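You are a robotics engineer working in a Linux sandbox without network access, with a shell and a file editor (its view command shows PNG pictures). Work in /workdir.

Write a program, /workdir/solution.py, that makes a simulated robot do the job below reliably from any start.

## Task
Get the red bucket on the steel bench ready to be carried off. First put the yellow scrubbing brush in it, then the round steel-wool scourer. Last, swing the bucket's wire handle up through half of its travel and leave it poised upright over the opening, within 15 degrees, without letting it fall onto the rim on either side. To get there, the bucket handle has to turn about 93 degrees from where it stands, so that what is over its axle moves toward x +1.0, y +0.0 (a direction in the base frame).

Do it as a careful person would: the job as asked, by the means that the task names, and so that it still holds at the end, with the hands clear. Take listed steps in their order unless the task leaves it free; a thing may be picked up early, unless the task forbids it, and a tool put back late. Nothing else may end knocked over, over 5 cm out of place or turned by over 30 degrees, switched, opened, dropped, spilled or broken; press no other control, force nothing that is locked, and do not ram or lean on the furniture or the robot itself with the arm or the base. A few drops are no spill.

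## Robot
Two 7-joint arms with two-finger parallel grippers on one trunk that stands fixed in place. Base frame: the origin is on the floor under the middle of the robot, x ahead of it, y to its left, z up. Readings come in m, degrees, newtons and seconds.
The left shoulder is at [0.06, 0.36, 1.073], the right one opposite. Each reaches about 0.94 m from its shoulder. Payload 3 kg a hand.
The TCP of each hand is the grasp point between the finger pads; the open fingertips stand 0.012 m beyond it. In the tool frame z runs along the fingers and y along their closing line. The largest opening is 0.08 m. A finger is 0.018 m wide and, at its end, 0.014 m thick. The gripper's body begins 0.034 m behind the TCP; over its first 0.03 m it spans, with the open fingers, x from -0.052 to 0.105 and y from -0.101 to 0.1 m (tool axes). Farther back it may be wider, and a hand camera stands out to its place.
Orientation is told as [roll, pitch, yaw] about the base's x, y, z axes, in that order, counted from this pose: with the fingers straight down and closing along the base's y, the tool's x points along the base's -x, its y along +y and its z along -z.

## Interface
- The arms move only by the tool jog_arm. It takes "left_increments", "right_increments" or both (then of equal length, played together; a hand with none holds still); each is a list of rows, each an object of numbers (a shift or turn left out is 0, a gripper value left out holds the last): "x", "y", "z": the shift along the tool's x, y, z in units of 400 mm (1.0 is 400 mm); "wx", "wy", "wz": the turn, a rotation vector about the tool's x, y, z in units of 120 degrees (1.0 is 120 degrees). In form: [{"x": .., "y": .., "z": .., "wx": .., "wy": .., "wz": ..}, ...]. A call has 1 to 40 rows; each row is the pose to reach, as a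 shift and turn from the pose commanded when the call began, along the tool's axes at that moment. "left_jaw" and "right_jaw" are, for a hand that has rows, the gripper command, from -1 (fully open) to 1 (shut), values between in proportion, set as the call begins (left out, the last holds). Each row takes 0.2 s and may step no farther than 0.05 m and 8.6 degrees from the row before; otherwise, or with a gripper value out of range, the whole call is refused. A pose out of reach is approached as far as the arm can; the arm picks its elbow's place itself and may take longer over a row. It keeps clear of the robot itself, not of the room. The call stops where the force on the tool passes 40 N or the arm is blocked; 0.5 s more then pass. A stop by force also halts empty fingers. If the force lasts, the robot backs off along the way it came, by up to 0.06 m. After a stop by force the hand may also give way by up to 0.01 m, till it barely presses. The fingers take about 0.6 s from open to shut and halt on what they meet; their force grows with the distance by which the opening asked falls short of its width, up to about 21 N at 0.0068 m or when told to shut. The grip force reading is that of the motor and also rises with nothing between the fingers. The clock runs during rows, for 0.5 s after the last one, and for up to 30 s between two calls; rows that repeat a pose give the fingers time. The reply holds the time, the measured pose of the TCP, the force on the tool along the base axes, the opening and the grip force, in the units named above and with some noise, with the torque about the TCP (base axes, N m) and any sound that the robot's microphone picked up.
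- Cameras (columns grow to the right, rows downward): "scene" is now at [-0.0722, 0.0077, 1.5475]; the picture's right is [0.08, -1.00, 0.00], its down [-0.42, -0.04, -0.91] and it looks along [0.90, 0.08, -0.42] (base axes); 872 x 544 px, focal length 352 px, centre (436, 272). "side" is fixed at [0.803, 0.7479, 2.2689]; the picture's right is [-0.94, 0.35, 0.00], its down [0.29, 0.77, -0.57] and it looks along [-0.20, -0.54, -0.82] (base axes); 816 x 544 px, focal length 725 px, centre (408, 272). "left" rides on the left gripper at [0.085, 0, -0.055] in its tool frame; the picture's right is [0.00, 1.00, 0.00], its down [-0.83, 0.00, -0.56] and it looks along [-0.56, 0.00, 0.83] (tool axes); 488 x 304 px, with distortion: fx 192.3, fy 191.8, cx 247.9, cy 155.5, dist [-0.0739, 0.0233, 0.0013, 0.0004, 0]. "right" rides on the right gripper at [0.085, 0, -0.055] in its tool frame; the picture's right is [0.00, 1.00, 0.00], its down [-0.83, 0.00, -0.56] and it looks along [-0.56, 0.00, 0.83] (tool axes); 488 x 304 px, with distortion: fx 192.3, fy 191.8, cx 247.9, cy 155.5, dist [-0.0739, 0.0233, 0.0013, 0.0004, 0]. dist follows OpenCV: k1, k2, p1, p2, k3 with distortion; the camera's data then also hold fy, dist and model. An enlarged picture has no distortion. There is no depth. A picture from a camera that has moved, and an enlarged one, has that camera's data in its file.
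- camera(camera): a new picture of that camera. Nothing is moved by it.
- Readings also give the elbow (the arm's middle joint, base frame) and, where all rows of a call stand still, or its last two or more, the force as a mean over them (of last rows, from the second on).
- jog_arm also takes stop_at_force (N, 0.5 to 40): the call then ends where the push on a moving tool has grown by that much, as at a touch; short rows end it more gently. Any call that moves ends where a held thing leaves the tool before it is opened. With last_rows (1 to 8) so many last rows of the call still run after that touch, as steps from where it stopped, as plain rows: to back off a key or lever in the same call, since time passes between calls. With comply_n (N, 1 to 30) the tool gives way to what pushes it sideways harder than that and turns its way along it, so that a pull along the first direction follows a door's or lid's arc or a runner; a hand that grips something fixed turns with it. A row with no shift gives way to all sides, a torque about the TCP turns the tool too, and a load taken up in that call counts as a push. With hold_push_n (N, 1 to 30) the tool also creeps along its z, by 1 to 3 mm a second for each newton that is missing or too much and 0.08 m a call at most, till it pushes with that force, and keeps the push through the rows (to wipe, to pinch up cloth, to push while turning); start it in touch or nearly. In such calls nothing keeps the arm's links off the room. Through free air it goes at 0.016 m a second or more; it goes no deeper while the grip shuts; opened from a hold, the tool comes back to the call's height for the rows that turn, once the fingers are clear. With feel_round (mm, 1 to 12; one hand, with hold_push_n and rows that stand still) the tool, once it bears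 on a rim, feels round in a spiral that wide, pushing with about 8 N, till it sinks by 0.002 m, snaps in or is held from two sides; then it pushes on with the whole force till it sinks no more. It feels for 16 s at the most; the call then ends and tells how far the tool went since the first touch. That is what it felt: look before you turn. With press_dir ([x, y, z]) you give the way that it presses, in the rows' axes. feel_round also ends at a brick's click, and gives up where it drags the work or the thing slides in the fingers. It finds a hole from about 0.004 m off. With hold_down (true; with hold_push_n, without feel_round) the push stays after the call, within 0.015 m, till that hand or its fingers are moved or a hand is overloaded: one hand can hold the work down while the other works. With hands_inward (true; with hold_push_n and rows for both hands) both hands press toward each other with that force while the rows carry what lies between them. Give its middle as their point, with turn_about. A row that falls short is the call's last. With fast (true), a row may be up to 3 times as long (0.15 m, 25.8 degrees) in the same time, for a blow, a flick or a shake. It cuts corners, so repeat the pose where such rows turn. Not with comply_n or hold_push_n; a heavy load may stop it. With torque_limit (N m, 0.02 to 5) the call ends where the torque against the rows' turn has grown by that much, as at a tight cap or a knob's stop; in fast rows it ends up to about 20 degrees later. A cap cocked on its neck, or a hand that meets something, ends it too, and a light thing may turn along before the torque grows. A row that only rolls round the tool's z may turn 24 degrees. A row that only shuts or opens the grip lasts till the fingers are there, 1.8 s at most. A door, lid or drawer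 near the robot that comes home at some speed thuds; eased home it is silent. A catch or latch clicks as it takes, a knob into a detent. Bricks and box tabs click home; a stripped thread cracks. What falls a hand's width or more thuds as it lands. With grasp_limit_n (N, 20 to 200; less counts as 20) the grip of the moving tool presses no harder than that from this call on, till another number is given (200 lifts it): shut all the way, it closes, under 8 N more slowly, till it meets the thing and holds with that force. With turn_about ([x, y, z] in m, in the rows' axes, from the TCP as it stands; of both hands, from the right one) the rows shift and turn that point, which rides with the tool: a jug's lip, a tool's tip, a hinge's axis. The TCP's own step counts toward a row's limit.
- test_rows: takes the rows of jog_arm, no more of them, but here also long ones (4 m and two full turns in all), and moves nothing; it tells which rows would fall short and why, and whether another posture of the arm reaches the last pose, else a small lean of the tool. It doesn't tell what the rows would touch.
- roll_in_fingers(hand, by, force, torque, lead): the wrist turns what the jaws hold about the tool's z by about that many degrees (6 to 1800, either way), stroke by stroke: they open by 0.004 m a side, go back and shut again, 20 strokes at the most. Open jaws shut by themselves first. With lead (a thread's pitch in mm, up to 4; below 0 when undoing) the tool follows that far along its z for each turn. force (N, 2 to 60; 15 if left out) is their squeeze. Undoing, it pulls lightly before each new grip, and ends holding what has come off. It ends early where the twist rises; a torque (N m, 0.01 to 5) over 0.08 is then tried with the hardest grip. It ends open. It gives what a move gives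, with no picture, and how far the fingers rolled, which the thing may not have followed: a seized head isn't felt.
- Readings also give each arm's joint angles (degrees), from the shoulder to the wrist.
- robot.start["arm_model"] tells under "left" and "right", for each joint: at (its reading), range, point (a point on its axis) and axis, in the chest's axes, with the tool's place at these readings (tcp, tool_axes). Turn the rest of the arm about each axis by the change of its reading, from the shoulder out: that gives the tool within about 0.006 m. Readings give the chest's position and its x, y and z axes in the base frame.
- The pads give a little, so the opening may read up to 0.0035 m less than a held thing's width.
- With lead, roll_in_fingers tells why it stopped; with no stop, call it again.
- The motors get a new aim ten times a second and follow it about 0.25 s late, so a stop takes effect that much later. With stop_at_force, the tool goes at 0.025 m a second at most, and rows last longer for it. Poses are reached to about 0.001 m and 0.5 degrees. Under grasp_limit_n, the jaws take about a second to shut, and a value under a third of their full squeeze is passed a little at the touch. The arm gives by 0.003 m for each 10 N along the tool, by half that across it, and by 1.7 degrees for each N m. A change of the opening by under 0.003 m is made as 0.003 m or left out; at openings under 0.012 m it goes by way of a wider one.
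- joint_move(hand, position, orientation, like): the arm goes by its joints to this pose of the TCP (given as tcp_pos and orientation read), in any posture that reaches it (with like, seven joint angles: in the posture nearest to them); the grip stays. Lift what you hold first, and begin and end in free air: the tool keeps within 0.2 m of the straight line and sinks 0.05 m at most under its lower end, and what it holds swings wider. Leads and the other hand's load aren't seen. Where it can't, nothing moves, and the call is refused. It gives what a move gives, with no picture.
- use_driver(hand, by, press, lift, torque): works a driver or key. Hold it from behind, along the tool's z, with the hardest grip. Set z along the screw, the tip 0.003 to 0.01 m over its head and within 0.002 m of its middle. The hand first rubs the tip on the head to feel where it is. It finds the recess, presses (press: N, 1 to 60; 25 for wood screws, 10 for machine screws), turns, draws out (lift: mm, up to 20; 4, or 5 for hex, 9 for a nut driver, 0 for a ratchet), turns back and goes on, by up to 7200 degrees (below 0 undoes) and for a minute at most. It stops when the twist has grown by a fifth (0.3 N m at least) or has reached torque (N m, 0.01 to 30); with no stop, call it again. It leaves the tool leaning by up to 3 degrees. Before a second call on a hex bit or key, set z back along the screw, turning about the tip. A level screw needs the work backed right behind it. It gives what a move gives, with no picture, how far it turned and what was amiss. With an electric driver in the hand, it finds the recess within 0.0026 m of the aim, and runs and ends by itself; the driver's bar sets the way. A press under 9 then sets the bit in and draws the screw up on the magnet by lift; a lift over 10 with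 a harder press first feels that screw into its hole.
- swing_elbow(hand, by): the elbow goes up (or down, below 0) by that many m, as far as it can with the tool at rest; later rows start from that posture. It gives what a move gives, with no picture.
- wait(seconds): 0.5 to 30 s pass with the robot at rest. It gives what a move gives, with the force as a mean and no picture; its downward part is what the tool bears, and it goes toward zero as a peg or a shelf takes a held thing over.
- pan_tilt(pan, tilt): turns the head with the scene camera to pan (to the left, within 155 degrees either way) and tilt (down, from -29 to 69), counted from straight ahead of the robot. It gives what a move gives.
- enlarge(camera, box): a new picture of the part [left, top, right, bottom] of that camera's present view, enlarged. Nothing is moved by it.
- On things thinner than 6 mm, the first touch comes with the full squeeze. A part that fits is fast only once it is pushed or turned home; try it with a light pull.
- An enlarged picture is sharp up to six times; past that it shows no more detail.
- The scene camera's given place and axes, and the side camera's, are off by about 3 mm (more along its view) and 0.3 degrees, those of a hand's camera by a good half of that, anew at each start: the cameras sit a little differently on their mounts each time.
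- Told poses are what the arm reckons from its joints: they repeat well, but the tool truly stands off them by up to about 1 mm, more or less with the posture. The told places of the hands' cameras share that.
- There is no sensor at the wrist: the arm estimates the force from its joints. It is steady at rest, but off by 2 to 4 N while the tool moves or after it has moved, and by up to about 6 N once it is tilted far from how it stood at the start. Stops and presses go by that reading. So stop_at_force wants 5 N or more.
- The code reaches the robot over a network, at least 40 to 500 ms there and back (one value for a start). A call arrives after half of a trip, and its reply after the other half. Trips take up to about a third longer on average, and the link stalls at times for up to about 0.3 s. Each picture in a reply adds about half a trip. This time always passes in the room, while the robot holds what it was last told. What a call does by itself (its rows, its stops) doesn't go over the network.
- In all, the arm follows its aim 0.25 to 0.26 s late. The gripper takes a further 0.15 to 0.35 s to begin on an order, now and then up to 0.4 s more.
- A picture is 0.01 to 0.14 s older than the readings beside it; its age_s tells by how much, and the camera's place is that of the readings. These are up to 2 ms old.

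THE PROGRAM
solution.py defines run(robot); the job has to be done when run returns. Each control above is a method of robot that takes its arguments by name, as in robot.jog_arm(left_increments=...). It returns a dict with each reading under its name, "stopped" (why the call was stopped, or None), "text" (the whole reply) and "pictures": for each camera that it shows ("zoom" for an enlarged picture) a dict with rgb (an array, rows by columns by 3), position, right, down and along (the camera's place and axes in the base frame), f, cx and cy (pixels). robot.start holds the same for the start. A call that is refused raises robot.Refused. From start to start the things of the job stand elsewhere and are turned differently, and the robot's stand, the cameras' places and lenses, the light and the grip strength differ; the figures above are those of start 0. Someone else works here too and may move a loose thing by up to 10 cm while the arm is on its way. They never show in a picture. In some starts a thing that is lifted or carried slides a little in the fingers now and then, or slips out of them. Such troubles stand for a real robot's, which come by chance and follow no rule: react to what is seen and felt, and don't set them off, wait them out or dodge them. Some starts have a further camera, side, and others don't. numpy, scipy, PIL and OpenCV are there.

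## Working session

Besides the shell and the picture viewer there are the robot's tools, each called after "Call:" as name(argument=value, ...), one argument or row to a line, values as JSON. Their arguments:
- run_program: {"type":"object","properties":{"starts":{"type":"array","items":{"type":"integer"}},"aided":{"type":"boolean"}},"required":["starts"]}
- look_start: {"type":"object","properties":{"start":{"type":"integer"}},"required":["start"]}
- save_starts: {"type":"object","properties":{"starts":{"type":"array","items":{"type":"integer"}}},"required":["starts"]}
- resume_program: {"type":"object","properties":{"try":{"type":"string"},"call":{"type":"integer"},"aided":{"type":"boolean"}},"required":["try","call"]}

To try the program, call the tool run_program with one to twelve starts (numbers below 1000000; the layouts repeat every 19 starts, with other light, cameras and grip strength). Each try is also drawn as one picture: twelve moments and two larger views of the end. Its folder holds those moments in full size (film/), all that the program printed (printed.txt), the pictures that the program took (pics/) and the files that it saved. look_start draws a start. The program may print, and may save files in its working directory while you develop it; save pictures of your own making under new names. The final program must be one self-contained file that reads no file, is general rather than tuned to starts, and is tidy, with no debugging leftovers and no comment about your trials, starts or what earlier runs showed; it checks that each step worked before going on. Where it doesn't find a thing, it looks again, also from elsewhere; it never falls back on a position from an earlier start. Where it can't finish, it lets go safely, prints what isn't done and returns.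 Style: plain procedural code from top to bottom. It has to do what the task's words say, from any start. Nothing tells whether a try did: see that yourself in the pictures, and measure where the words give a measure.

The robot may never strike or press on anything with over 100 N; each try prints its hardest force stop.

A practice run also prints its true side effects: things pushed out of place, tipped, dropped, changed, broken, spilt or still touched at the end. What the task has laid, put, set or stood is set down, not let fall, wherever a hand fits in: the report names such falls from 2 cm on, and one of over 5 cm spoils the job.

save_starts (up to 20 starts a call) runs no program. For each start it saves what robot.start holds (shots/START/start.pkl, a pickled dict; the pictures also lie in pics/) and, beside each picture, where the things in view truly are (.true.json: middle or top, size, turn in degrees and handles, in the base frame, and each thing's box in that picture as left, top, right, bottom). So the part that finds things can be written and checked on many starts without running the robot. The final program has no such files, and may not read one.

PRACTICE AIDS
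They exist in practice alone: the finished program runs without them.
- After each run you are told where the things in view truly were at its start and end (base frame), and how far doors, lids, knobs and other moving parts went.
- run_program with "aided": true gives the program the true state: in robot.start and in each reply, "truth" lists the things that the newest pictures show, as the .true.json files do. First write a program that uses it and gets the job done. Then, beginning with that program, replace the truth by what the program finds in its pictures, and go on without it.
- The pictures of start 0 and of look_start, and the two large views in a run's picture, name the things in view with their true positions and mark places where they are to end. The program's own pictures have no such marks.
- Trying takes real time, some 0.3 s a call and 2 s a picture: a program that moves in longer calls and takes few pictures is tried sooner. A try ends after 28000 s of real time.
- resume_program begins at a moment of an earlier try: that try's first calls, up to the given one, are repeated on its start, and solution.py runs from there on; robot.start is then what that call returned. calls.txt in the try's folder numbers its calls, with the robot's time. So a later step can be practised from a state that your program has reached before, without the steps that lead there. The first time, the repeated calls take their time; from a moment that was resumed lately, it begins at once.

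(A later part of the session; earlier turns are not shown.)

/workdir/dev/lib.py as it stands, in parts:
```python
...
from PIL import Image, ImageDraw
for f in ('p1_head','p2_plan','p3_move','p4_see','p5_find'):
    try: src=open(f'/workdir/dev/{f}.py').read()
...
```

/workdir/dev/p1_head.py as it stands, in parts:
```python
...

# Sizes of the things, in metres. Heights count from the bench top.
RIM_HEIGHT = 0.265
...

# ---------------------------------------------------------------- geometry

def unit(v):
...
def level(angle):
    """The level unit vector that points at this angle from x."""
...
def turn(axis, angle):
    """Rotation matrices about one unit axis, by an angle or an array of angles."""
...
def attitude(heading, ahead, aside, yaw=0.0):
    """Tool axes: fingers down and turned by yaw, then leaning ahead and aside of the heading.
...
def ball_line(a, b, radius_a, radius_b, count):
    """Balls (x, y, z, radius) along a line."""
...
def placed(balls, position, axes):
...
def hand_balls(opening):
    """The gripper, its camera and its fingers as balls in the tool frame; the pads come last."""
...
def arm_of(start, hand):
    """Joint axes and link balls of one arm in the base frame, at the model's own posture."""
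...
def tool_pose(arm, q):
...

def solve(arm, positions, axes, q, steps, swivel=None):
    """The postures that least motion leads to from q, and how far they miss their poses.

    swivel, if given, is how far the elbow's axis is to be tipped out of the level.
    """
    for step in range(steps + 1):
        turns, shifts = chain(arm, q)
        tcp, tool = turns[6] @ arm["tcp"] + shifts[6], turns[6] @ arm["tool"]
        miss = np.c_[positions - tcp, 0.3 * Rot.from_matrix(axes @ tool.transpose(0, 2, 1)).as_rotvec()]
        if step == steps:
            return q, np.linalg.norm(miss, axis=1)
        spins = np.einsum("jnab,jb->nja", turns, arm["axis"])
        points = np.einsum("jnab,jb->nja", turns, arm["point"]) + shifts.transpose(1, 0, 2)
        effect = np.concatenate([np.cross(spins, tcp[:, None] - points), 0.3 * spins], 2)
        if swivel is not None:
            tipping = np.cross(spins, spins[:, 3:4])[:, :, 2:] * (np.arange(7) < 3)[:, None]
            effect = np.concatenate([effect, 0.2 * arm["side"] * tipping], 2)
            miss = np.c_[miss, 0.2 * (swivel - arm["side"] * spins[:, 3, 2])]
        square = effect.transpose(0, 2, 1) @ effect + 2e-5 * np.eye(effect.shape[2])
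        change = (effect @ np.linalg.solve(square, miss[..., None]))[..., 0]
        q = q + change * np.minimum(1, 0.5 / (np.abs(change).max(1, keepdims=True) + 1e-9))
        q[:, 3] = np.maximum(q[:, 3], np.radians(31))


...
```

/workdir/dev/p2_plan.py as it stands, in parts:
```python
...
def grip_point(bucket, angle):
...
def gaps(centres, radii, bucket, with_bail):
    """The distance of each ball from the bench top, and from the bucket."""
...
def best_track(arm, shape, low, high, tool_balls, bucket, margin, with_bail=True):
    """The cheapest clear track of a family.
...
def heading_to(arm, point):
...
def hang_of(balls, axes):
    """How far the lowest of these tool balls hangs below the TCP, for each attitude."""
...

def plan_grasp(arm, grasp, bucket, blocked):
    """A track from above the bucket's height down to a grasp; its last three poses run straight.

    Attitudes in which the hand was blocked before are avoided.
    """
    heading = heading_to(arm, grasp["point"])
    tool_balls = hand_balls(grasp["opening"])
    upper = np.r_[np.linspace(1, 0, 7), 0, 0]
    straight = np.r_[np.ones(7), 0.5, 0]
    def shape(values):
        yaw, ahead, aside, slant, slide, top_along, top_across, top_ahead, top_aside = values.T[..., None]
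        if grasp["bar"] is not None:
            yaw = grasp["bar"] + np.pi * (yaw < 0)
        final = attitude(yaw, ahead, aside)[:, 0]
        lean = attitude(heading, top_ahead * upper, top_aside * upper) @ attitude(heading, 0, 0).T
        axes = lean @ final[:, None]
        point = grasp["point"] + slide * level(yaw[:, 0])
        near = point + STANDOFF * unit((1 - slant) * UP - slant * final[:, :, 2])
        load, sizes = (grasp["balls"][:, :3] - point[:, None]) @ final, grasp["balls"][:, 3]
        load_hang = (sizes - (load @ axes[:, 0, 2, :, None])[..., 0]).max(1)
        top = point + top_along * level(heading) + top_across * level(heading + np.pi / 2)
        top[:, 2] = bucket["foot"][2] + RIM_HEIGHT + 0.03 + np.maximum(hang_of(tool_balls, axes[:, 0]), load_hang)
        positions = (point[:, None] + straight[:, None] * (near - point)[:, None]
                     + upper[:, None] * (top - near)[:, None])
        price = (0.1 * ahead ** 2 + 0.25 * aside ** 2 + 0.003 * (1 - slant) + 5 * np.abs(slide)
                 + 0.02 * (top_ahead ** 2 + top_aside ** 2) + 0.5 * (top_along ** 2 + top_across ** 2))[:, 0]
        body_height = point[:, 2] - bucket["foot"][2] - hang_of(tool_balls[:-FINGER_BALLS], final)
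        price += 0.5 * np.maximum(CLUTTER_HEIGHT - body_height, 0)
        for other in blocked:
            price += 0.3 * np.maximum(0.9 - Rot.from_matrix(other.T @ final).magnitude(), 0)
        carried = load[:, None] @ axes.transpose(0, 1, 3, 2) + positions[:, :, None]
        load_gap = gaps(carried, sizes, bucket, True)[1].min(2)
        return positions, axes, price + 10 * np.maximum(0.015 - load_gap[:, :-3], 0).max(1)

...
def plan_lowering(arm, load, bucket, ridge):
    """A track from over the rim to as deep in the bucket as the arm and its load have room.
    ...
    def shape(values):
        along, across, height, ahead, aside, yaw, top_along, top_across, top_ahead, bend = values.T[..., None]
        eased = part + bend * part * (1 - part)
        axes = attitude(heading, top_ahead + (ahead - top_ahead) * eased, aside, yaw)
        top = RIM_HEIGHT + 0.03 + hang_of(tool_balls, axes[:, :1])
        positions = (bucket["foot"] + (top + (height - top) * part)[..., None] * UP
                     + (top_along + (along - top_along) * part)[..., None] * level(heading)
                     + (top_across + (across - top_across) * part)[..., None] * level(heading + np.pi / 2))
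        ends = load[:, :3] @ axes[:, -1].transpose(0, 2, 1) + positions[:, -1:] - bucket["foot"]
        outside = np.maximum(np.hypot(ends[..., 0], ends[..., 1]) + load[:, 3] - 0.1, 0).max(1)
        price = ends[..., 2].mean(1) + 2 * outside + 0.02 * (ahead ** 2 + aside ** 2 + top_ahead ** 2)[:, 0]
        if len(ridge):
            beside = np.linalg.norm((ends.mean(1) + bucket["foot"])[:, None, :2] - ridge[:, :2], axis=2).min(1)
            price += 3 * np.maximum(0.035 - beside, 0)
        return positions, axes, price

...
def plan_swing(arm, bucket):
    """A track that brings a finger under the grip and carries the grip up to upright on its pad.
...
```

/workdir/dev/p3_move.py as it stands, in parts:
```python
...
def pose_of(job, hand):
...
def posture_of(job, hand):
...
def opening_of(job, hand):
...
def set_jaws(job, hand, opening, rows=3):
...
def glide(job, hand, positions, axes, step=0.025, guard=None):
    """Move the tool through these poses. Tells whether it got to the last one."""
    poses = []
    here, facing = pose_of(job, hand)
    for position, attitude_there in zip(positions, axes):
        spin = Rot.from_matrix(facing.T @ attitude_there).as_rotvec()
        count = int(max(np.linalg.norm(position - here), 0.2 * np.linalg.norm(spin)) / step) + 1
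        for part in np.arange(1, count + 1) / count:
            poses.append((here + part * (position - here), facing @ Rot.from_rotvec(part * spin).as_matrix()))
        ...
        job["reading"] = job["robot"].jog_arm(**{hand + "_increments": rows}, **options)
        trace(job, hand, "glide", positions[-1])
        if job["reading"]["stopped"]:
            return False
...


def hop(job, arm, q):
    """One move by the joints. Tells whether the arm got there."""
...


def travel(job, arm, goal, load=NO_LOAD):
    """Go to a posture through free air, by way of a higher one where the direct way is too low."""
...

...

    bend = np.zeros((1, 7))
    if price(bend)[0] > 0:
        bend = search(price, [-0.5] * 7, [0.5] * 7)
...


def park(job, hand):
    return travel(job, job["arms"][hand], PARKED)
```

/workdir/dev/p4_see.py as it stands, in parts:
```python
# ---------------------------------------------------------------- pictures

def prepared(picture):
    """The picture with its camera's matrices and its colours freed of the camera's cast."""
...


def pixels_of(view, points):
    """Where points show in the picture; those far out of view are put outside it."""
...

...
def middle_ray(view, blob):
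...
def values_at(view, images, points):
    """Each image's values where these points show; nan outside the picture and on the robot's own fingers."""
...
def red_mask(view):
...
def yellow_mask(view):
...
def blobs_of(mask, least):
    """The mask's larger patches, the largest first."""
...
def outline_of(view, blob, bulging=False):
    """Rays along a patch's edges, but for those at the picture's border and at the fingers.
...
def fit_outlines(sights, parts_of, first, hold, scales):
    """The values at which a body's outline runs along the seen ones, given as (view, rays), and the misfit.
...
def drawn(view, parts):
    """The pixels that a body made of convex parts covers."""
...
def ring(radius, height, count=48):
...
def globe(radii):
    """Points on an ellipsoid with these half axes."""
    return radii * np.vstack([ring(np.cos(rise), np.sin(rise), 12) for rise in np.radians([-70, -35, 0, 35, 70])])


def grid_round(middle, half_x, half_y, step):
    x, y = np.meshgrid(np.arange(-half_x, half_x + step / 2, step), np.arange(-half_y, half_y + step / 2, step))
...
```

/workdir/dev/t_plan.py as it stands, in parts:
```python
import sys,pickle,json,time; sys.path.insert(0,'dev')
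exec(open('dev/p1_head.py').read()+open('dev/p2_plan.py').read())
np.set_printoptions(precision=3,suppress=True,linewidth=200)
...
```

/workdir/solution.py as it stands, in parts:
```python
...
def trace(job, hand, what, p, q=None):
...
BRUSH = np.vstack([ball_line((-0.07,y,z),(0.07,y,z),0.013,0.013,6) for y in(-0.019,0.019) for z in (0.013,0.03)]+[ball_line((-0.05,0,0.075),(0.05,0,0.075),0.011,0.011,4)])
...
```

View /workdir/viz/a.png

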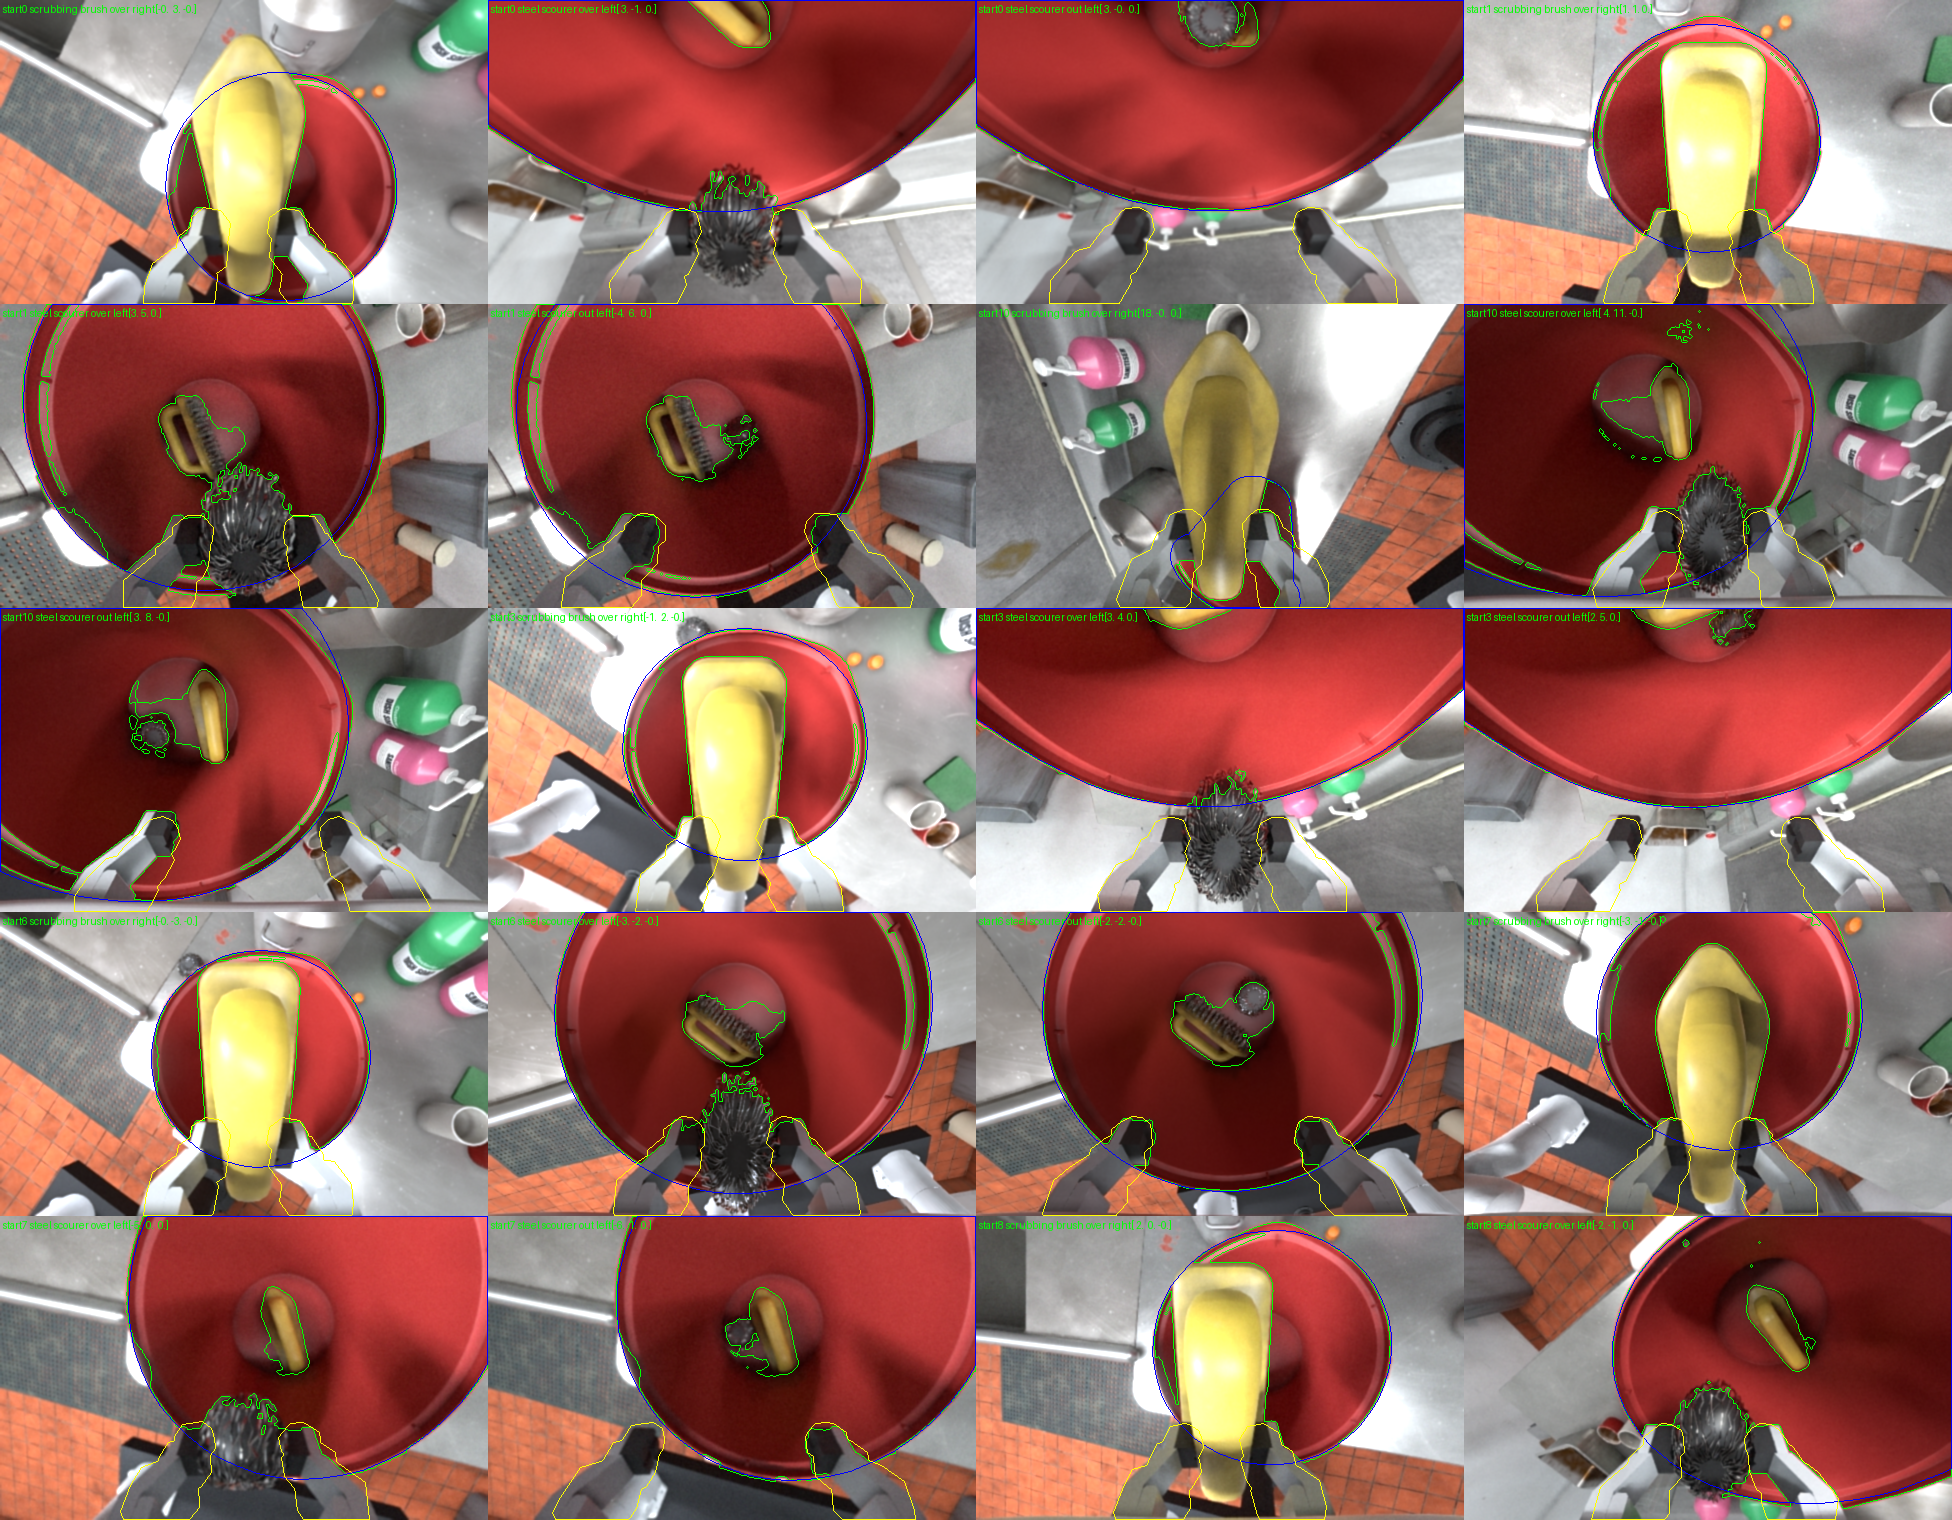

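```bash
cd /workdir; python - <<'E'
import re
s=open('dev/p1_head.py').read()
a=s.index("# Sizes of the things"); b=s.index("# ---------------------------------------------------------------- geometry")
s=s[:a]+'''BRUSH, SCOURER = "the brush", "the scourer"

# Sizes of the things, in metres and radians. Heights count from the bench top.
RIM_HEIGHT = 0.265
RIM_RADIUS = 0.138
FLOOR_HEIGHT = 0.004
PIVOT_HEIGHT = 0.245
BAIL_RADIUS = 0.146
GRIP_RADIUS = 0.0105
BRUSH_RESTS = ((0.0, 0.042), (1.85, 0.026), (-1.85, 0.026))  # its roll, and the height of its middle
SCOURER_RADIUS = 0.036
SCOURER_HEIGHT = 0.035
CLUTTER_HEIGHT = 0.1

# The robot. The hand camera's place and its right, down and along are in the tool frame.
JAW_SPAN = 0.08
FINGER_BALLS = 6
REACH = 0.93
CAMERA_PLACE = np.array([0.085, 0.0, -0.055])
CAMERA_AXES = np.array([[0.0, 1.0, 0.0], [-0.83, 0.0, -0.56], [-0.56, 0.0, 0.83]])
PARKED = np.radians([-20.0, -25, 0, 105, 0, 90, -20])

SWING_OPENING = 0.07
STANDOFF = 0.06
TRAVEL_HEIGHT = 0.27
UPRIGHT_WITHIN = np.radians(7)
NO_LOAD = np.zeros((0, 4))
UP = np.array([0.0, 0.0, 1.0])
FINGERS_DOWN = np.diag([-1.0, 1.0, -1.0])


'''+s[b:]
open('dev/p1_head.py','w').write(s)

s=open('dev/p2_plan.py').read()
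s=s.replace('''def plan_grasp(arm, grasp, bucket, blocked):''','''def out_of_sight(positions, axes, targets, bucket):
    """How badly the hand's camera, at each of these poses, would fail to show its target."""
    camera = positions + axes @ CAMERA_PLACE
    right, down, along = (unit(targets - camera)[:, None] @ axes @ CAMERA_AXES.T)[:, 0].T
    sight_line = np.linspace(camera, targets, 24)[:-3]
    return (np.maximum(np.abs(np.arctan2(down, along) + 0.15) - 0.25, 0) + np.maximum(np.abs(right) - 0.5, 0)
            + 10 * np.maximum(0.025 - gaps(sight_line, 0, bucket, False)[1].min(0), 0))


def plan_look(arm, target, bucket, q_now):
    """A pose, not far from the present posture, from which the hand's camera looks down on a target."""
    heading = heading_to(arm, target)

    def shape(values):
        yaw, ahead, aside, along, across, height = values.T[..., None]
        axes = attitude(heading, ahead, aside, yaw)
        camera = target + along * level(heading) + across * level(heading + np.pi / 2) + height * UP
        positions = camera[:, None] - axes @ CAMERA_PLACE
        lowest = positions[:, 0, 2] - bucket["foot"][2] - hang_of(hand_balls(JAW_SPAN), axes[:, 0])
        price = (out_of_sight(positions[:, 0], axes[:, 0], target, bucket) + np.hypot(along, across)[:, 0]
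                 + 5 * np.maximum(RIM_HEIGHT + 0.06 - lowest, 0) + 0.02 * np.abs(yaw[:, 0] - yaw_now))
        return positions, axes, price

    yaw_now = np.arctan2(*(attitude(heading, 0, 0).T @ tool_pose(arm, q_now[None])[1][0])[1::-1, 0]) * -1
    low, high = [-np.pi, -0.5, -0.5, -0.15, -0.1, 0.42], [np.pi, 0.9, 0.5, 0.03, 0.1, 0.5]
    return best_track(arm, shape, low, high, hand_balls(JAW_SPAN), bucket, 0.03)


def plan_grasp(arm, grasp, bucket, blocked):''')
s=s.replace('''        for other in blocked:
''','''        price += 0.3 * out_of_sight(top, axes[:, 0], point, bucket)
        for other in blocked:
''')
s=s.replace("price += 3 * np.maximum(0.035 - beside, 0)","price += 3 * np.maximum(0.03 - beside, 0)")
open('dev/p2_plan.py','w').write(s)

s=open('dev/p3_move.py').read()
s=s.replace('''        trace(job, hand, "glide", positions[-1])\n''','')
a=s.index("def hop("); b=s.index("def travel(")
s=s[:a]+'''def hop(job, arm, q, splits=2):
    """Move by the joints, in shorter moves where a long one is refused. Tells whether the arm got there."""
    position, axes = (x[0] for x in tool_pose(arm, q[None]))
    with warnings.catch_warnings():
        warnings.simplefilter("ignore")
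        angles = Rot.from_matrix(axes @ FINGERS_DOWN).as_euler("xyz", degrees=True)
    try:
        job["reading"] = job["robot"].joint_move(hand=arm["hand"], position=position.tolist(),
                                                 orientation=angles.tolist(), like=np.degrees(q).tolist())
    except job["robot"].Refused:
        half_way = (posture_of(job, arm["hand"]) + q) / 2
        return splits > 0 and hop(job, arm, half_way, splits - 1) and hop(job, arm, q, splits - 1)
    return not job["reading"]["stopped"] and np.linalg.norm(pose_of(job, arm["hand"])[0] - position) < 0.015


'''+s[b:]
s=s.replace('''    bend = np.zeros((1, 7))
    if price(bend)[0] > 0:''','''    if np.abs(goal - start).max() < 0.02:
        return True
    bend = np.zeros((1, 7))
    if bucket is not None and price(bend)[0] > 0:''')
s=s.replace('''def park(job, hand):
    return travel(job, job["arms"][hand], PARKED)
''','''def retreat(job, track):
    """Go back along a track to its first pose, from wherever on it the hand is."""
    hand = track["arm"]["hand"]
    nearest = np.argmin(np.linalg.norm(track["positions"] - pose_of(job, hand)[0], axis=1))
    back = np.arange(max(nearest - 1, 0), -1, -1)
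    return glide(job, hand, track["positions"][back], track["axes"][back])


def park(job, hands=("left", "right")):
    for hand in hands:
        travel(job, job["arms"][hand], PARKED)
''')
open('dev/p3_move.py','w').write(s)
E
cat > dev/p5_find.py <<'E'
# ---------------------------------------------------------------- recognising the things

def bucket_parts(foot):
    lip = np.vstack([ring(RIM_RADIUS + 0.001, RIM_HEIGHT - 0.01), ring(RIM_RADIUS - 0.001, RIM_HEIGHT - 0.001)])
    wall = np.vstack([ring(0.101, 0.002), ring(0.128, RIM_HEIGHT - 0.015)])
    return [foot + lip, foot + wall]


def spot_bucket(view):
    """The foot of the bucket from a picture that shows all of it, or None."""
    fits = []
    for blob in blobs_of(red_mask(view), 800)[:3]:
        rays = outline_of(view, blob, bulging=True)
        if len(rays) > 50:
            distance = view["lens"][0, 0] * np.sqrt(0.085 / blob.sum())
            first = view["position"] + distance * middle_ray(view, blob) - 0.55 * RIM_HEIGHT * UP
            fits.append(fit_outlines([(view, rays)], bucket_parts, first, 0, (0.05, 0.015, 0.004)))
    foot, misfit = min(fits, key=lambda fit: fit[1], default=(None, 1))
    return foot if misfit < 0.35 else None


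def fit_bucket(views, near, height_free=False):
    """The foot of the bucket, about where it was, from pictures that may show it only in part, or None."""
    sights = []
    for view in views:
        expected = drawn(view, bucket_parts(near))
        blobs = [blob for blob in blobs_of(red_mask(view), 800) if expected[blob].mean() > 0.3]
        rays = outline_of(view, np.any(blobs, 0), bulging=True) if blobs else []
        if len(rays) > 50:
            sights.append((view, rays))
    if not sights:
        return None
    hold, scales = np.array([1, 1, 1 if height_free else 1e4]), (0.015, 0.004 * len(sights) ** 0.7)
    fits = [fit_outlines(sights, bucket_parts, first, hold, scales)
            for first in np.vstack([near, near + ring(0.03, 0, 5), near + ring(0.08, 0, 9)])]
    foot, misfit = min(fits, key=lambda fit: fit[1] + 0.15 * (np.linalg.norm(fit[0] - near) > 0.015))
    return foot if misfit < 0.55 else None


def grip_scores(view, foot, facings, bails):
    """How much a white bar shows at the place of the handle's grip, for each facing and angle."""
    middle = grip_point({"foot": foot, "facing": facings}, bails)
    axis = level(facings + np.pi / 2)
    along = middle + np.multiply.outer([-0.056, -0.037, -0.02, 0, 0.02, 0.037, 0.056], axis)
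    sideways = GRIP_RADIUS * unit(np.cross(axis, along - view["position"]))
    points = along + np.multiply.outer([-1.6, -0.6, 0.6, 1.6], sideways)
    white = values_at(view, [np.log(view["rgb"].min(2) + 20)], points)[0]
    steps = np.vstack([white[1, 1:-1] - white[0, 1:-1], white[2, 1:-1] - white[3, 1:-1],
                       white[1:3, 1] - white[1:3, 0], white[1:3, -2] - white[1:3, -1]])
    return np.nan_to_num(np.tanh(steps / 0.2)).mean(0)


def fit_handle(view, foot, facings, bails):
    """The handle's facing and angle, among those given, that the picture bears out, or None."""
    facings, bails = (x.ravel() for x in np.meshgrid(facings, bails))
    scores = grip_scores(view, foot, facings, bails)
    best = np.argmax(scores)
    near = (np.abs(facings - facings[best]) < 0.15) & (np.abs(bails - bails[best]) < 0.15)
    facing, bail = np.average([facings, bails], 1, np.exp((scores - scores[best]) / 0.03) * near)
    return {"facing": facing, "bail": bail, "score": scores[best]} if scores[best] > 0.6 else None


def axes_of(thing):
    return turn(UP, thing["yaw"]) @ turn((1, 0, 0), thing["roll"])


def brush_parts():
    """The brush's yellow body as convex parts round its middle; its pointed nose is toward x."""
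    edge = ((-0.079, 0.014), (-0.071, 0.022), (0.036, 0.03), (0.06, 0.023), (0.08, 0.003))
    arch = ((-0.0644, -0.002), (-0.0634, 0.0206), (-0.053, 0.034), (0.035, 0.034), (0.0486, 0.018), (0.0506, -0.002))
    plate = np.array([(x, side * y, z) for x, y in edge for side in (-1, 1) for z in (-0.0166, -0.006)])
    knots = [(x, 0, z) + globe((0.0114, 0.0134, 0.0105)) for x, z in arch]
    return [plate] + [np.vstack(ends) for ends in zip(knots, knots[1:])]


def fit_brush(view, near, within):
    """The brush as it stands or lies on the level of a place, within that reach of it, or None."""
    parts, hold, fits = brush_parts(), np.array([0, 0, 1e3, 0]), []

    def parts_at(values):
        axes = axes_of({"yaw": values[3] / 0.08, "roll": roll})
        return [points @ axes.T + values[:3] for points in parts]

    for blob in blobs_of(yellow_mask(view), 40):
        ray, rays = middle_ray(view, blob), outline_of(view, blob)
        distance = (near[2] + 0.045 - view["position"][2]) / min(ray[2], -0.05)
        middle = view["position"] + distance * ray
        area = blob.sum() * (distance / view["lens"][0, 0]) ** 2
        if len(rays) < 20 or not 0.002 < area < 0.04 or np.linalg.norm((middle - near)[:2]) > within:
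            continue
        for roll, height in BRUSH_RESTS:
            rough = [fit_outlines([(view, rays[::3])], parts_at, np.r_[middle[:2], near[2] + height, 0.08 * yaw],
                                  hold, [0.012]) for yaw in np.arange(8) * np.pi / 4]
            for first, _ in sorted(rough, key=lambda fit: fit[1])[:3]:
                values, misfit = fit_outlines([(view, rays)], parts_at, first, hold, (0.006, 0.003))
                covered = drawn(view, parts_at(values)) & ~view["own"]
                match = (covered & blob).sum() / (covered | blob).sum() - 0.5 * misfit - 0.03 * abs(roll)
                fits.append({"middle": values[:3], "yaw": values[3] / 0.08, "roll": roll, "match": match})
    return max(fits, key=lambda fit: fit["match"], default=None)


def scourer_scores(view, spots):
    """How much each spot shows a grey patch of the scourer's shape, rougher and darker than what is round it.

    The score is nan where too little of the patch is in view.
    """
    bright = np.log(view["rgb"].max(2) + 8)
    rough = np.log(np.sqrt(np.abs(cv2.cornerMinEigenVal(bright, 5))) + 0.008)
    colour = np.ptp(view["rgb"], axis=2) / (view["rgb"].max(2) + 15)
    radii = np.array([SCOURER_RADIUS, SCOURER_RADIUS, 0.6 * SCOURER_HEIGHT])
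    sight = unit((spots - view["position"]) / radii)
    across = unit(np.cross(sight, (0.7, 0.7, 0.01)))
    rim = (ring(1, 0, 16)[:, :2] @ np.stack([across, np.cross(sight, across)], 1)) * radii
    blur = 3.5 * np.linalg.norm(spots - view["position"], axis=1) / view["lens"][0, 0] / SCOURER_RADIUS
    inner = spots[:, None] + np.multiply.outer([0.55, 0.72, 0.9], rim)
    outer = spots[:, None] + (np.array([1.06, 1.2])[:, None] + blur)[..., None, None] * rim
    bright_in, rough_in, colour_in = values_at(view, [bright, rough, colour], inner)
    bright_out, rough_out, colour_out = values_at(view, [bright, rough, colour], outer)
    spokes = (np.clip(np.sort(rough_in, 0)[:2].mean(0) - rough_out.mean(0), -0.5, 1.5)
              + np.clip(bright_out.mean(0) - bright_in.mean(0), -0.4, 0.3)
              - 2 * np.maximum(colour_in.mean(0) - np.maximum(0.25, 0.7 * colour_out.mean(0)), 0))
    count = np.isfinite(spokes).sum(1)
    return np.where(count >= 6, np.nansum(spokes, 1) / np.maximum(count, 11), np.nan)


def fit_scourer(views, near, within, bucket):
    """The spot on the level of a place, within that reach of it, that most looks like the scourer.

    Each spot is judged by all the pictures in which the bucket does not hide it.
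    """
    def scores_of(spots):
        scores = np.array([scourer_scores(view, spots) for view in views])
        for view, row in zip(views, scores):
            sight_lines = np.linspace(spots, spots + 0.45 * unit(view["position"] - spots), 30)
            row[gaps(sight_lines, 0.007, bucket, False)[1].min(0) < 0] = np.nan
        return np.nansum(scores, 0) / np.maximum(np.isfinite(scores).sum(0), 1.2 if len(views) > 1 else 1)

    spots = grid_round(near + SCOURER_HEIGHT / 2 * UP, within, 0.008)
    spots = grid_round(spots[np.argmax(scores_of(spots))], 0.012, 0.001)
    scores = scores_of(spots)
    middle = np.average(spots, 0, np.exp((scores - scores.max()) / 0.03))
    return {"middle": middle, "yaw": 0.0, "roll": 0.0, "match": scores.max() / 1.8}


def recognise(name, views, near, within, bucket):
    """The best match for the brush or the scourer on the level of a place, within that reach of it.

    A match of 1 is perfect, one of 0 is none.
    """
    if name == SCOURER:
        return fit_scourer(views, near, within, bucket)
    fits = [fit for fit in (fit_brush(view, near, within) for view in views) if fit]
    return max(fits, key=lambda fit: fit["match"], default={"match": 0.0})


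def grasp_of(name, thing):
    """Where and how to take a thing, and its bulk as balls."""
    if name == SCOURER:
        balls = np.c_[ring(SCOURER_RADIUS - SCOURER_HEIGHT / 2, 0, 6), np.full(6, SCOURER_HEIGHT / 2)]
        point, bar, opening = (0, 0, 0.005), None, JAW_SPAN
    else:
        balls = np.vstack([ball_line((-0.07, y, z), (0.07, y, z), 0.013, 0.013, 6) for y in (-0.019, 0.019)
                           for z in (-0.029, -0.012)] + [ball_line((-0.05, 0, 0.033), (0.04, 0, 0.033), 0.012, 0.012, 4)])
        point, bar, opening = (-0.004, 0, 0.033), thing["yaw"], 0.052
        if thing["roll"]:  # on its side, it is taken across plate and bristles
            point, opening = (-0.004, 0.014 * np.sign(thing["roll"]), -0.024), 0.064
    return {"point": thing["middle"] + axes_of(thing) @ point, "bar": bar, "opening": opening,
            "balls": placed(balls, thing["middle"], axes_of(thing))}


E
python - <<'E'
s=open('/workdir/dev/p4_see.py').read()
a=s.index("def grid_round")
s=s[:a]+'''def grid_round(middle, radius, step):
    """Level spots, a step apart, that fill a circle."""
    x, y = (v.ravel() for v in np.meshgrid(*[np.arange(-radius, radius + step / 2, step)] * 2))
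    return middle + np.c_[x, y, np.zeros(x.size)][np.hypot(x, y) <= radius]


'''
s=s.replace('''    return radii * np.vstack(''','''    return np.array(radii) * np.vstack(''')
open('/workdir/dev/p4_see.py','w').write(s)
E
cat > dev/p6_job.py <<'E'
# ---------------------------------------------------------------- looking

def with_fingers_marked(job, view, camera):
    if camera != "scene":
        fingers = placed(hand_balls(opening_of(job, camera))[-FINGER_BALLS:], *pose_of(job, camera))
        view["own"] = drawn(view, [ball[:3] + globe(ball[3] + 0.003) for ball in fingers])
    return view


def look(job, camera):
    view = prepared(job["robot"].camera(camera=camera)["pictures"][camera])
    return with_fingers_marked(job, view, camera)


def look_closer(job, camera, view, points):
    """An enlarged picture of the part of a camera's present view that shows these points."""
    pixels, size = pixels_of(view, points), np.array(view["rgb"].shape[1::-1])
    half = size * np.clip((np.ptp(pixels, axis=0) / size).max() * 0.55, 0.1, 0.5)
    middle = np.clip((pixels.min(0) + pixels.max(0)) / 2, half, size - half)
    box = np.rint(np.r_[middle - half, middle + half]).astype(int).tolist()
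    zoom = prepared(job["robot"].enlarge(camera=camera, box=box)["pictures"]["zoom"], view["cast"])
    return with_fingers_marked(job, zoom, camera)


def look_down(job, hand, target):
    """A picture from a hand that has gone to look down on a place."""
    track = plan_look(job["arms"][hand], target, job["bucket"], posture_of(job, hand))
    travel(job, track["arm"], track["q"][0])
    return look(job, hand)


def survey_bucket(job):
    """Find the bucket, the bench top under it and its handle, with the arms parked. Tells whether all are found."""
    for pan in (None, 0, 30, -30):
        if pan is not None:
            job["robot"].pan_tilt(pan=pan, tilt=30)
        scene = look(job, "scene")
        rough = spot_bucket(scene)
        if rough is None:
            continue
        zoom = look_closer(job, "scene", scene, rough + np.vstack([ring(0.16, 0), ring(0.16, 0.4)]))
        foot = fit_bucket([zoom, look(job, "left"), look(job, "right")], rough, height_free=True)
        if foot is None:
            continue
        in_scene, in_zoom = fit_bucket([scene], foot), fit_bucket([zoom], foot, height_free=True)
        if in_scene is None or in_zoom is None:
            continue
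        handle = fit_handle(zoom, in_zoom, np.radians(np.arange(0, 360, 1.5)), np.radians(np.arange(0, 97)))
        if handle:
            job["bucket"] = dict(handle, foot=foot, in_scene=in_scene)
            return True
    return False


def bucket_has_moved(job):
    """Follow the bucket with the head's camera. Tells whether it has changed its place."""
    bucket, scene = job["bucket"], look(job, "scene")
    seen = fit_bucket([scene], bucket["in_scene"])
    if seen is None or np.linalg.norm(seen - bucket["in_scene"]) < 0.008:
        return False
    bucket.update(foot=bucket["foot"] + seen - bucket["in_scene"], in_scene=seen)
    bucket.update(fit_handle(scene, seen, bucket["facing"] + np.arange(-0.8, 0.8, 0.02), bucket["bail"]) or {})
    return True


def find_on_bench(job, name):
    """Look for a thing from the head and the parked hands, then from above on either side of the bucket."""
    park(job)
    bucket_has_moved(job)
    bucket = job["bucket"]
    views = [look(job, camera) for camera in ("scene", "left", "right")]
    thing = recognise(name, views, bucket["foot"], 0.75, bucket)
    for hand, side in (("left", 1), ("right", -1)):
        if not is_on_bench(job, thing):
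            place = bucket["foot"] + (0, 0.3 * side, 0)
            thing = recognise(name, [look_down(job, hand, place)], place, 0.35, bucket)
            park(job, [hand])
    return thing if is_on_bench(job, thing) else None


def is_on_bench(job, thing):
    return thing["match"] > 0.55 and np.linalg.norm((thing["middle"] - job["bucket"]["foot"])[:2]) > 0.11


def find_in_bucket(job, name, hand):
    """Look into the bucket from above. Gives the thing as it lies there, or None."""
    bucket = job["bucket"]
    view = look_down(job, hand, bucket["foot"])
    foot = fit_bucket([view], bucket["foot"])
    if foot is not None and np.linalg.norm(foot - bucket["foot"]) < 0.015:
        bucket["foot"] = (bucket["foot"] + 2 * foot) / 3
    zoom = look_closer(job, hand, view, bucket["foot"] + np.vstack([ring(0.11, 0), ring(0.12, 0.1)]))
    heights = [FLOOR_HEIGHT] if name == BRUSH else [FLOOR_HEIGHT, 0.04, 0.085]
    fits = [recognise(name, [zoom], bucket["foot"] + height * UP, 0.09, bucket) for height in heights]
    thing = max(fits, key=lambda fit: fit["match"])
    return thing if thing["match"] > (0.25 if name == BRUSH else 0.5) else None


# ---------------------------------------------------------------- the steps of the job

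def holds(job, hand):
    return 0.012 < opening_of(job, hand) < 0.062


def approach(job, name, thing, track):
    """Go down a grasping track, looking at the thing at each stage and following small errors.

    Gives the thing as last seen, or None, and whether the fingers now stand round it.
    """
    hand, planned = track["arm"]["hand"], thing
    for stage, tolerance in ((slice(1, 7), 0.006), (slice(7, 9), 0.01), (None, 0.02)):
        place = np.r_[thing["middle"][:2], job["bucket"]["foot"][2]]
        thing = recognise(name, [look(job, hand)], place, 0.16, job["bucket"])
        if thing["match"] < (0.45 if stage else 0.35):
            return None, False
        shift, turned = thing["middle"] - planned["middle"], np.sin(thing["yaw"] - planned["yaw"])
        if np.linalg.norm(shift) > tolerance or abs(turned) > 0.15 or thing["roll"] != planned["roll"]:
            return thing, False
        if stage is None:
            return planned, True
        track["positions"], planned = track["positions"] + shift, thing
        if not glide(job, hand, track["positions"][stage], track["axes"][stage], guard=8):
            job["blocked"].append(track["axes"][-1])
            return thing, False


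def pick_up(job, name, thing):
    """Take a thing off the bench and lift it. Gives the track that was used and the load, or None."""
    job["blocked"] = []
    for _ in range(8):
        grasp = grasp_of(name, thing)
        arms = sorted(job["arms"].values(), key=lambda arm: np.linalg.norm(grasp["point"] - arm["point"][0]))
        track = plan_grasp(arms[0], grasp, job["bucket"], job["blocked"])
        if track["fault"] > 0.002:
            track = min(track, plan_grasp(arms[1], grasp, job["bucket"], job["blocked"]), key=lambda t: t["price"])
        if track["fault"] > 0.025:
            return None
        arm, hand = track["arm"], track["arm"]["hand"]
        park(job, [other for other in job["arms"] if other != hand])
        set_jaws(job, hand, grasp["opening"])
        if not travel(job, arm, track["q"][0]):
            job["blocked"].append(track["axes"][-1])
            continue
        if bucket_has_moved(job):
            continue
        thing, in_place = approach(job, name, thing, track)
        if in_place:
            set_jaws(job, hand, 0, 6)
            if holds(job, hand):
                balls = grasp_of(name, thing)["balls"] - np.r_[track["positions"][-1], 0]
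                retreat(job, track)
                if holds(job, hand):
                    return dict(track, opening=grasp["opening"], load=placed(balls, 0, track["axes"][-1].T))
            set_jaws(job, hand, grasp["opening"])
            thing = None
        retreat(job, track)
        if thing is None:
            return None
    return None


def lower_into_bucket(job, held, ridge):
    """Carry the held thing into the bucket and let go of it there. Tells whether it left the hand inside."""
    arm, hand = held["arm"], held["arm"]["hand"]
    for _ in range(4):
        track = plan_lowering(arm, held["load"], job["bucket"], ridge)
        arrived = travel(job, arm, track["q"][0], held["load"])
        if not holds(job, hand):
            return False
        if bucket_has_moved(job) or not arrived:
            continue
        glide(job, hand, track["positions"][1:], track["axes"][1:], guard=7)
        load = placed(held["load"], *pose_of(job, hand))[:, :3].mean(0) - job["bucket"]["foot"]
        inside = load[2] < RIM_HEIGHT - 0.04 and not bucket_has_moved(job)
        if inside:
            set_jaws(job, hand, held["opening"], 6)
        retreat(job, track)
        if inside or not holds(job, hand):
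            return inside
    put_back(job, held)
    return False


def put_back(job, held):
    """Set the held thing down where it was taken from."""
    hand = held["arm"]["hand"]
    if travel(job, held["arm"], held["q"][0], held["load"]):
        glide(job, hand, held["positions"][1:], held["axes"][1:], guard=7)
        set_jaws(job, hand, held["opening"], 6)
        retreat(job, held)


def stow(job, name):
    """Put one thing into the bucket. Tells whether it is in."""
    hand, let_go_inside = "left", False
    for _ in range(5):
        thing = find_on_bench(job, name)
        if thing is None and let_go_inside:
            return True
        held = pick_up(job, name, thing) if thing else None
        if thing and held is None:
            continue
        if held:
            hand = held["arm"]["hand"]
            let_go_inside = lower_into_bucket(job, held, job["ridge"] + job["bucket"]["foot"])
            set_jaws(job, hand, JAW_SPAN)
        inside = find_in_bucket(job, name, hand)
        if inside:
            along_handle = np.c_[np.linspace(-0.055, 0.04, 10), np.zeros(10), np.full(10, 0.034)]
            if name == BRUSH and not inside["roll"]:
                job["ridge"] = inside["middle"] + along_handle @ axes_of(inside).T - job["bucket"]["foot"]
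            return True
        hand = "right" if hand == "left" else "left"
    return False


def measure_handle(job, view, bails):
    """Bring the handle's facing and angle up to date from a close picture. Tells whether the grip was seen."""
    bucket = job["bucket"]
    foot = fit_bucket([view], bucket["foot"])
    if foot is not None and np.linalg.norm(foot - bucket["foot"]) < 0.015:
        bucket["foot"] = (bucket["foot"] + 2 * foot) / 3
    handle = fit_handle(view, bucket["foot"], bucket["facing"] + np.arange(-0.2, 0.2, 0.01), bails)
    bucket.update(handle or {})
    return handle is not None


def raise_handle(job):
    """Carry the handle up on a finger and leave it upright. Tells whether it stands so with the hands clear."""
    any_angle = np.radians(np.arange(-96, 97))
    for _ in range(6):
        bucket_has_moved(job)
        bucket = job["bucket"]
        track = min((plan_swing(arm, bucket) for arm in job["arms"].values()), key=lambda track: track["price"])
        arm, hand = track["arm"], track["arm"]["hand"]
        park(job, [other for other in job["arms"] if other != hand])
        set_jaws(job, hand, SWING_OPENING)
        if track["fault"] > 0.025 or not travel(job, arm, track["q"][0]) or bucket_has_moved(job):
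            continue
        planned = dict(bucket)
        if measure_handle(job, look(job, hand), bucket["bail"] + np.arange(-0.3, 0.3, 0.01)):
            if np.linalg.norm(grip_point(bucket, bucket["bail"]) - grip_point(planned, planned["bail"])) > 0.012:
                continue
            track["positions"] = track["positions"] + bucket["foot"] - planned["foot"]
            if glide(job, hand, track["positions"][1:-2], track["axes"][1:-2], 0.01, guard=15):
                glide(job, hand, track["positions"][-2:], track["axes"][-2:], 0.01)
            else:
                position, axes = pose_of(job, hand)
                glide(job, hand, [position - 0.07 * axes[:, 2]], [axes], 0.01)
            job["robot"].wait(seconds=2)
            measure_handle(job, look(job, hand), any_angle)
        park(job, [hand])
        if handle_is_upright(job):
            return True
    return False


def handle_is_upright(job):
    """Check from the head that the handle stands where it was last measured, and measure it anew if not."""
    bucket = job["bucket"]
    zoom = look_closer(job, "scene", look(job, "scene"), bucket["foot"] + np.vstack([ring(0.16, 0), ring(0.16, 0.42)]))
    foot = fit_bucket([zoom], bucket["foot"], height_free=True)
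    facings = bucket["facing"] + np.arange(-0.5, 0.5, 0.015)
    handle = None if foot is None else fit_handle(zoom, foot, facings, np.radians(np.arange(-96, 97)))
    if handle and abs(handle["bail"] - bucket["bail"]) > 0.25:
        bucket.update(handle)
    return abs(bucket["bail"]) < UPRIGHT_WITHIN


def run(robot):
    job = {"robot": robot, "reading": robot.start, "bucket": None, "ridge": np.zeros((0, 3)),
           "arms": {hand: arm_of(robot.start, hand) for hand in ("left", "right")}}
    left_to_do = ["put the brush in the bucket", "put the scourer in the bucket", "stand the handle upright"]
    park(job)
    if survey_bucket(job) and stow(job, BRUSH):
        left_to_do.pop(0)
        if stow(job, SCOURER):
            left_to_do.pop(0)
            if raise_handle(job):
                left_to_do.pop(0)
    park(job)
    if left_to_do:
        print("Not done: " + "; ".join(left_to_do) + ".")
    else:
        print("The brush and the scourer are in the bucket, and its handle stands upright.")
E
python - <<'E'
s=open('/workdir/dev/p4_see.py').read()
a=s.index("def prepared"); b=s.index("def pixels_of")
s=s[:a]+'''def prepared(picture, cast=None):
    """The picture with its camera's matrices, and its colours freed of the camera's cast."""
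    rgb = cv2.GaussianBlur(picture["rgb"].astype(np.float32), (0, 0), 0.7) + 1
    if cast is None:
        pixels = rgb[::3, ::3].reshape(-1, 3)
        grey = pixels[(pixels.min(1) > 0.8 * pixels.max(1)) & (pixels.max(1) > 60) & (pixels.max(1) < 235)]
        cast = np.median(grey / grey.mean(1, keepdims=True), 0) if len(grey) > 0.1 * len(pixels) else 1
    lens = np.array([[picture["f"], 0, picture["cx"] - 0.5],
                     [0, picture.get("fy") or picture["f"], picture["cy"] - 0.5], [0, 0, 1]])
    dist = picture.get("dist")
    return {"rgb": rgb / cast, "cast": cast, "own": np.zeros(rgb.shape[:2], bool), "lens": lens,
            "dist": np.zeros(5) if dist is None else np.array(dist, float),
            "position": np.array(picture["position"], float),
            "axes": np.array([picture["right"], picture["down"], picture["along"]], float)}


'''+s[b:]
open('/workdir/dev/p4_see.py','w').write(s)
E
cat > dev/z_log.py <<'E'


# ======== development wrapper (not part of the final program)
import pickle, time as _time, traceback
_LOG = []; _OUT = []; _JOB = {}; _DEPTH = [0]; _TRUTH = {}
def _fmt(x):
    if isinstance(x, dict):
        if 'rgb' in x: return '<view %s>' % x.get('id')
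        if 'limits' in x: return x['hand']
        if 'robot' in x: return ''
        return '{' + ', '.join('%s %s' % (k, _fmt(v)) for k, v in x.items() if k not in ('positions', 'axes', 'q', 'load', 'balls')) + '}'
    if isinstance(x, np.ndarray): return str(np.round(x, 4).tolist()) if x.size <= 7 else '<%s>' % (x.shape,)
    if isinstance(x, (list, tuple)): return '(' + ', '.join(_fmt(v) for v in x) + ')'
    if isinstance(x, (float, np.floating)): return '%.4f' % x
    return str(x)
def _say(*a): _OUT.append('  ' * _DEPTH[0] + ' '.join(str(x) for x in a))
def _wrap(name, head=False):
    f = globals()[name]
    def g(*a, **k):
        if head: _say(name + '...', *[_fmt(x) for x in a if isinstance(x, str)]); _DEPTH[0] += 1
        try: r = f(*a, **k)
        finally:
            if head: _DEPTH[0] -= 1
        if name in ('look', 'look_closer'):
            r['id'] = len(_LOG) - 1
        else: _say(name, *([] if head else [_fmt(x) for x in a if not (isinstance(x, dict) and 'foot' in x)]), '->', _fmt(r))
        return r
    globals()[name] = g
for _n in ('look', 'look_closer', 'recognise', 'fit_bucket', 'spot_bucket', 'fit_handle', 'plan_grasp', 'plan_lowering', 'plan_swing', 'plan_look'): _wrap(_n)
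for _n in ('stow', 'pick_up', 'approach', 'lower_into_bucket', 'find_on_bench', 'find_in_bucket', 'raise_handle', 'handle_is_upright', 'survey_bucket', 'put_back'): _wrap(_n, True)
class _Robot:
    def __init__(s, robot): s.r = robot; s.start = robot.start; s.Refused = robot.Refused; s.last = robot.start; s.n = 0
    def __getattr__(s, name):
        def call(**k):
            s.n += 1
            try: r = getattr(s.r, name)(**k)
            except s.Refused as e:
                _say('!! REFUSED', name, e); raise
            if r.get('truth'):
                for t in r['truth']:
                    o = _TRUTH.get(t['name'])
                    if not o or any(o.get(q) != t.get(q) for q in ('centre', 'tilt', 'now')): _say('   TRUTH', t['name'], t['centre'], t.get('yaw'), t.get('tilt'), t.get('now', ''))
                    _TRUTH[t['name']] = t
            if name in ('camera', 'enlarge'):
                cam = k['camera']; pic = r['pictures'][cam if name == 'camera' else 'zoom']
                _LOG.append(('%d %s' % (len(_LOG), name), cam, pic, dict(_TRUTH), {a: b for a, b in s.last.items() if a not in ('pictures', 'truth', 'arm_model')}))
            else:
                s.last = r; hand = k.get('hand') or ('left' if 'left_increments' in k else 'right')
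                rows = k.get(hand + '_increments')
                heard = [l for l in r['text'].split('\n') if l.startswith('heard')]
                if hand + '_tcp_pos' in r: _say('#%d t%.0f' % (s.n, r['time_s']), name, hand, len(rows) if rows else '', r[hand + '_tcp_pos'], 'F', r[hand + '_ft_force'], 'w', r[hand + '_width'], ('!! ' + str(r['stopped'])) if r['stopped'] else '', heard or '')
            return r
        return call
_run = run
def run(robot):
    t0 = _time.time()
    try: _run(_Robot(robot))
    except Exception:
        _say(traceback.format_exc()); raise
    finally:
        _say('real time', _time.time() - t0)
        open('out.txt', 'w').write('\n'.join(_OUT) + '\n'); pickle.dump(_LOG, open('log.pkl', 'wb'))
E
cat > dev/build.sh <<'E'
#!/bin/sh
# build.sh [final]: joins the parts into solution.py; without "final" the logging wrapper is appended
cd /workdir/dev
cat p1_head.py p2_plan.py p3_move.py p4_see.py p5_find.py p6_job.py > ../solution.py
[ "$1" = final ] || cat z_log.py >> ../solution.py
python -m py_compile ../solution.py && python -m pyflakes ../solution.py 2>/dev/null
rm -rf ../__pycache__
E
chmod +x dev/build.sh; dev/build.sh; sed -i "s/'p5_find'):/'p5_find','p6_job'):/" dev/lib.py; tail -c 300 dev/p1_head.py | cat -A | tail -4; wc solution.py
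```

```text
    middle = arm["limits"].mean(1)$
    return (q - middle + np.pi) % (2 * np.pi) - np.pi + middle$
$
$
 1159  7208 57381 solution.py
```

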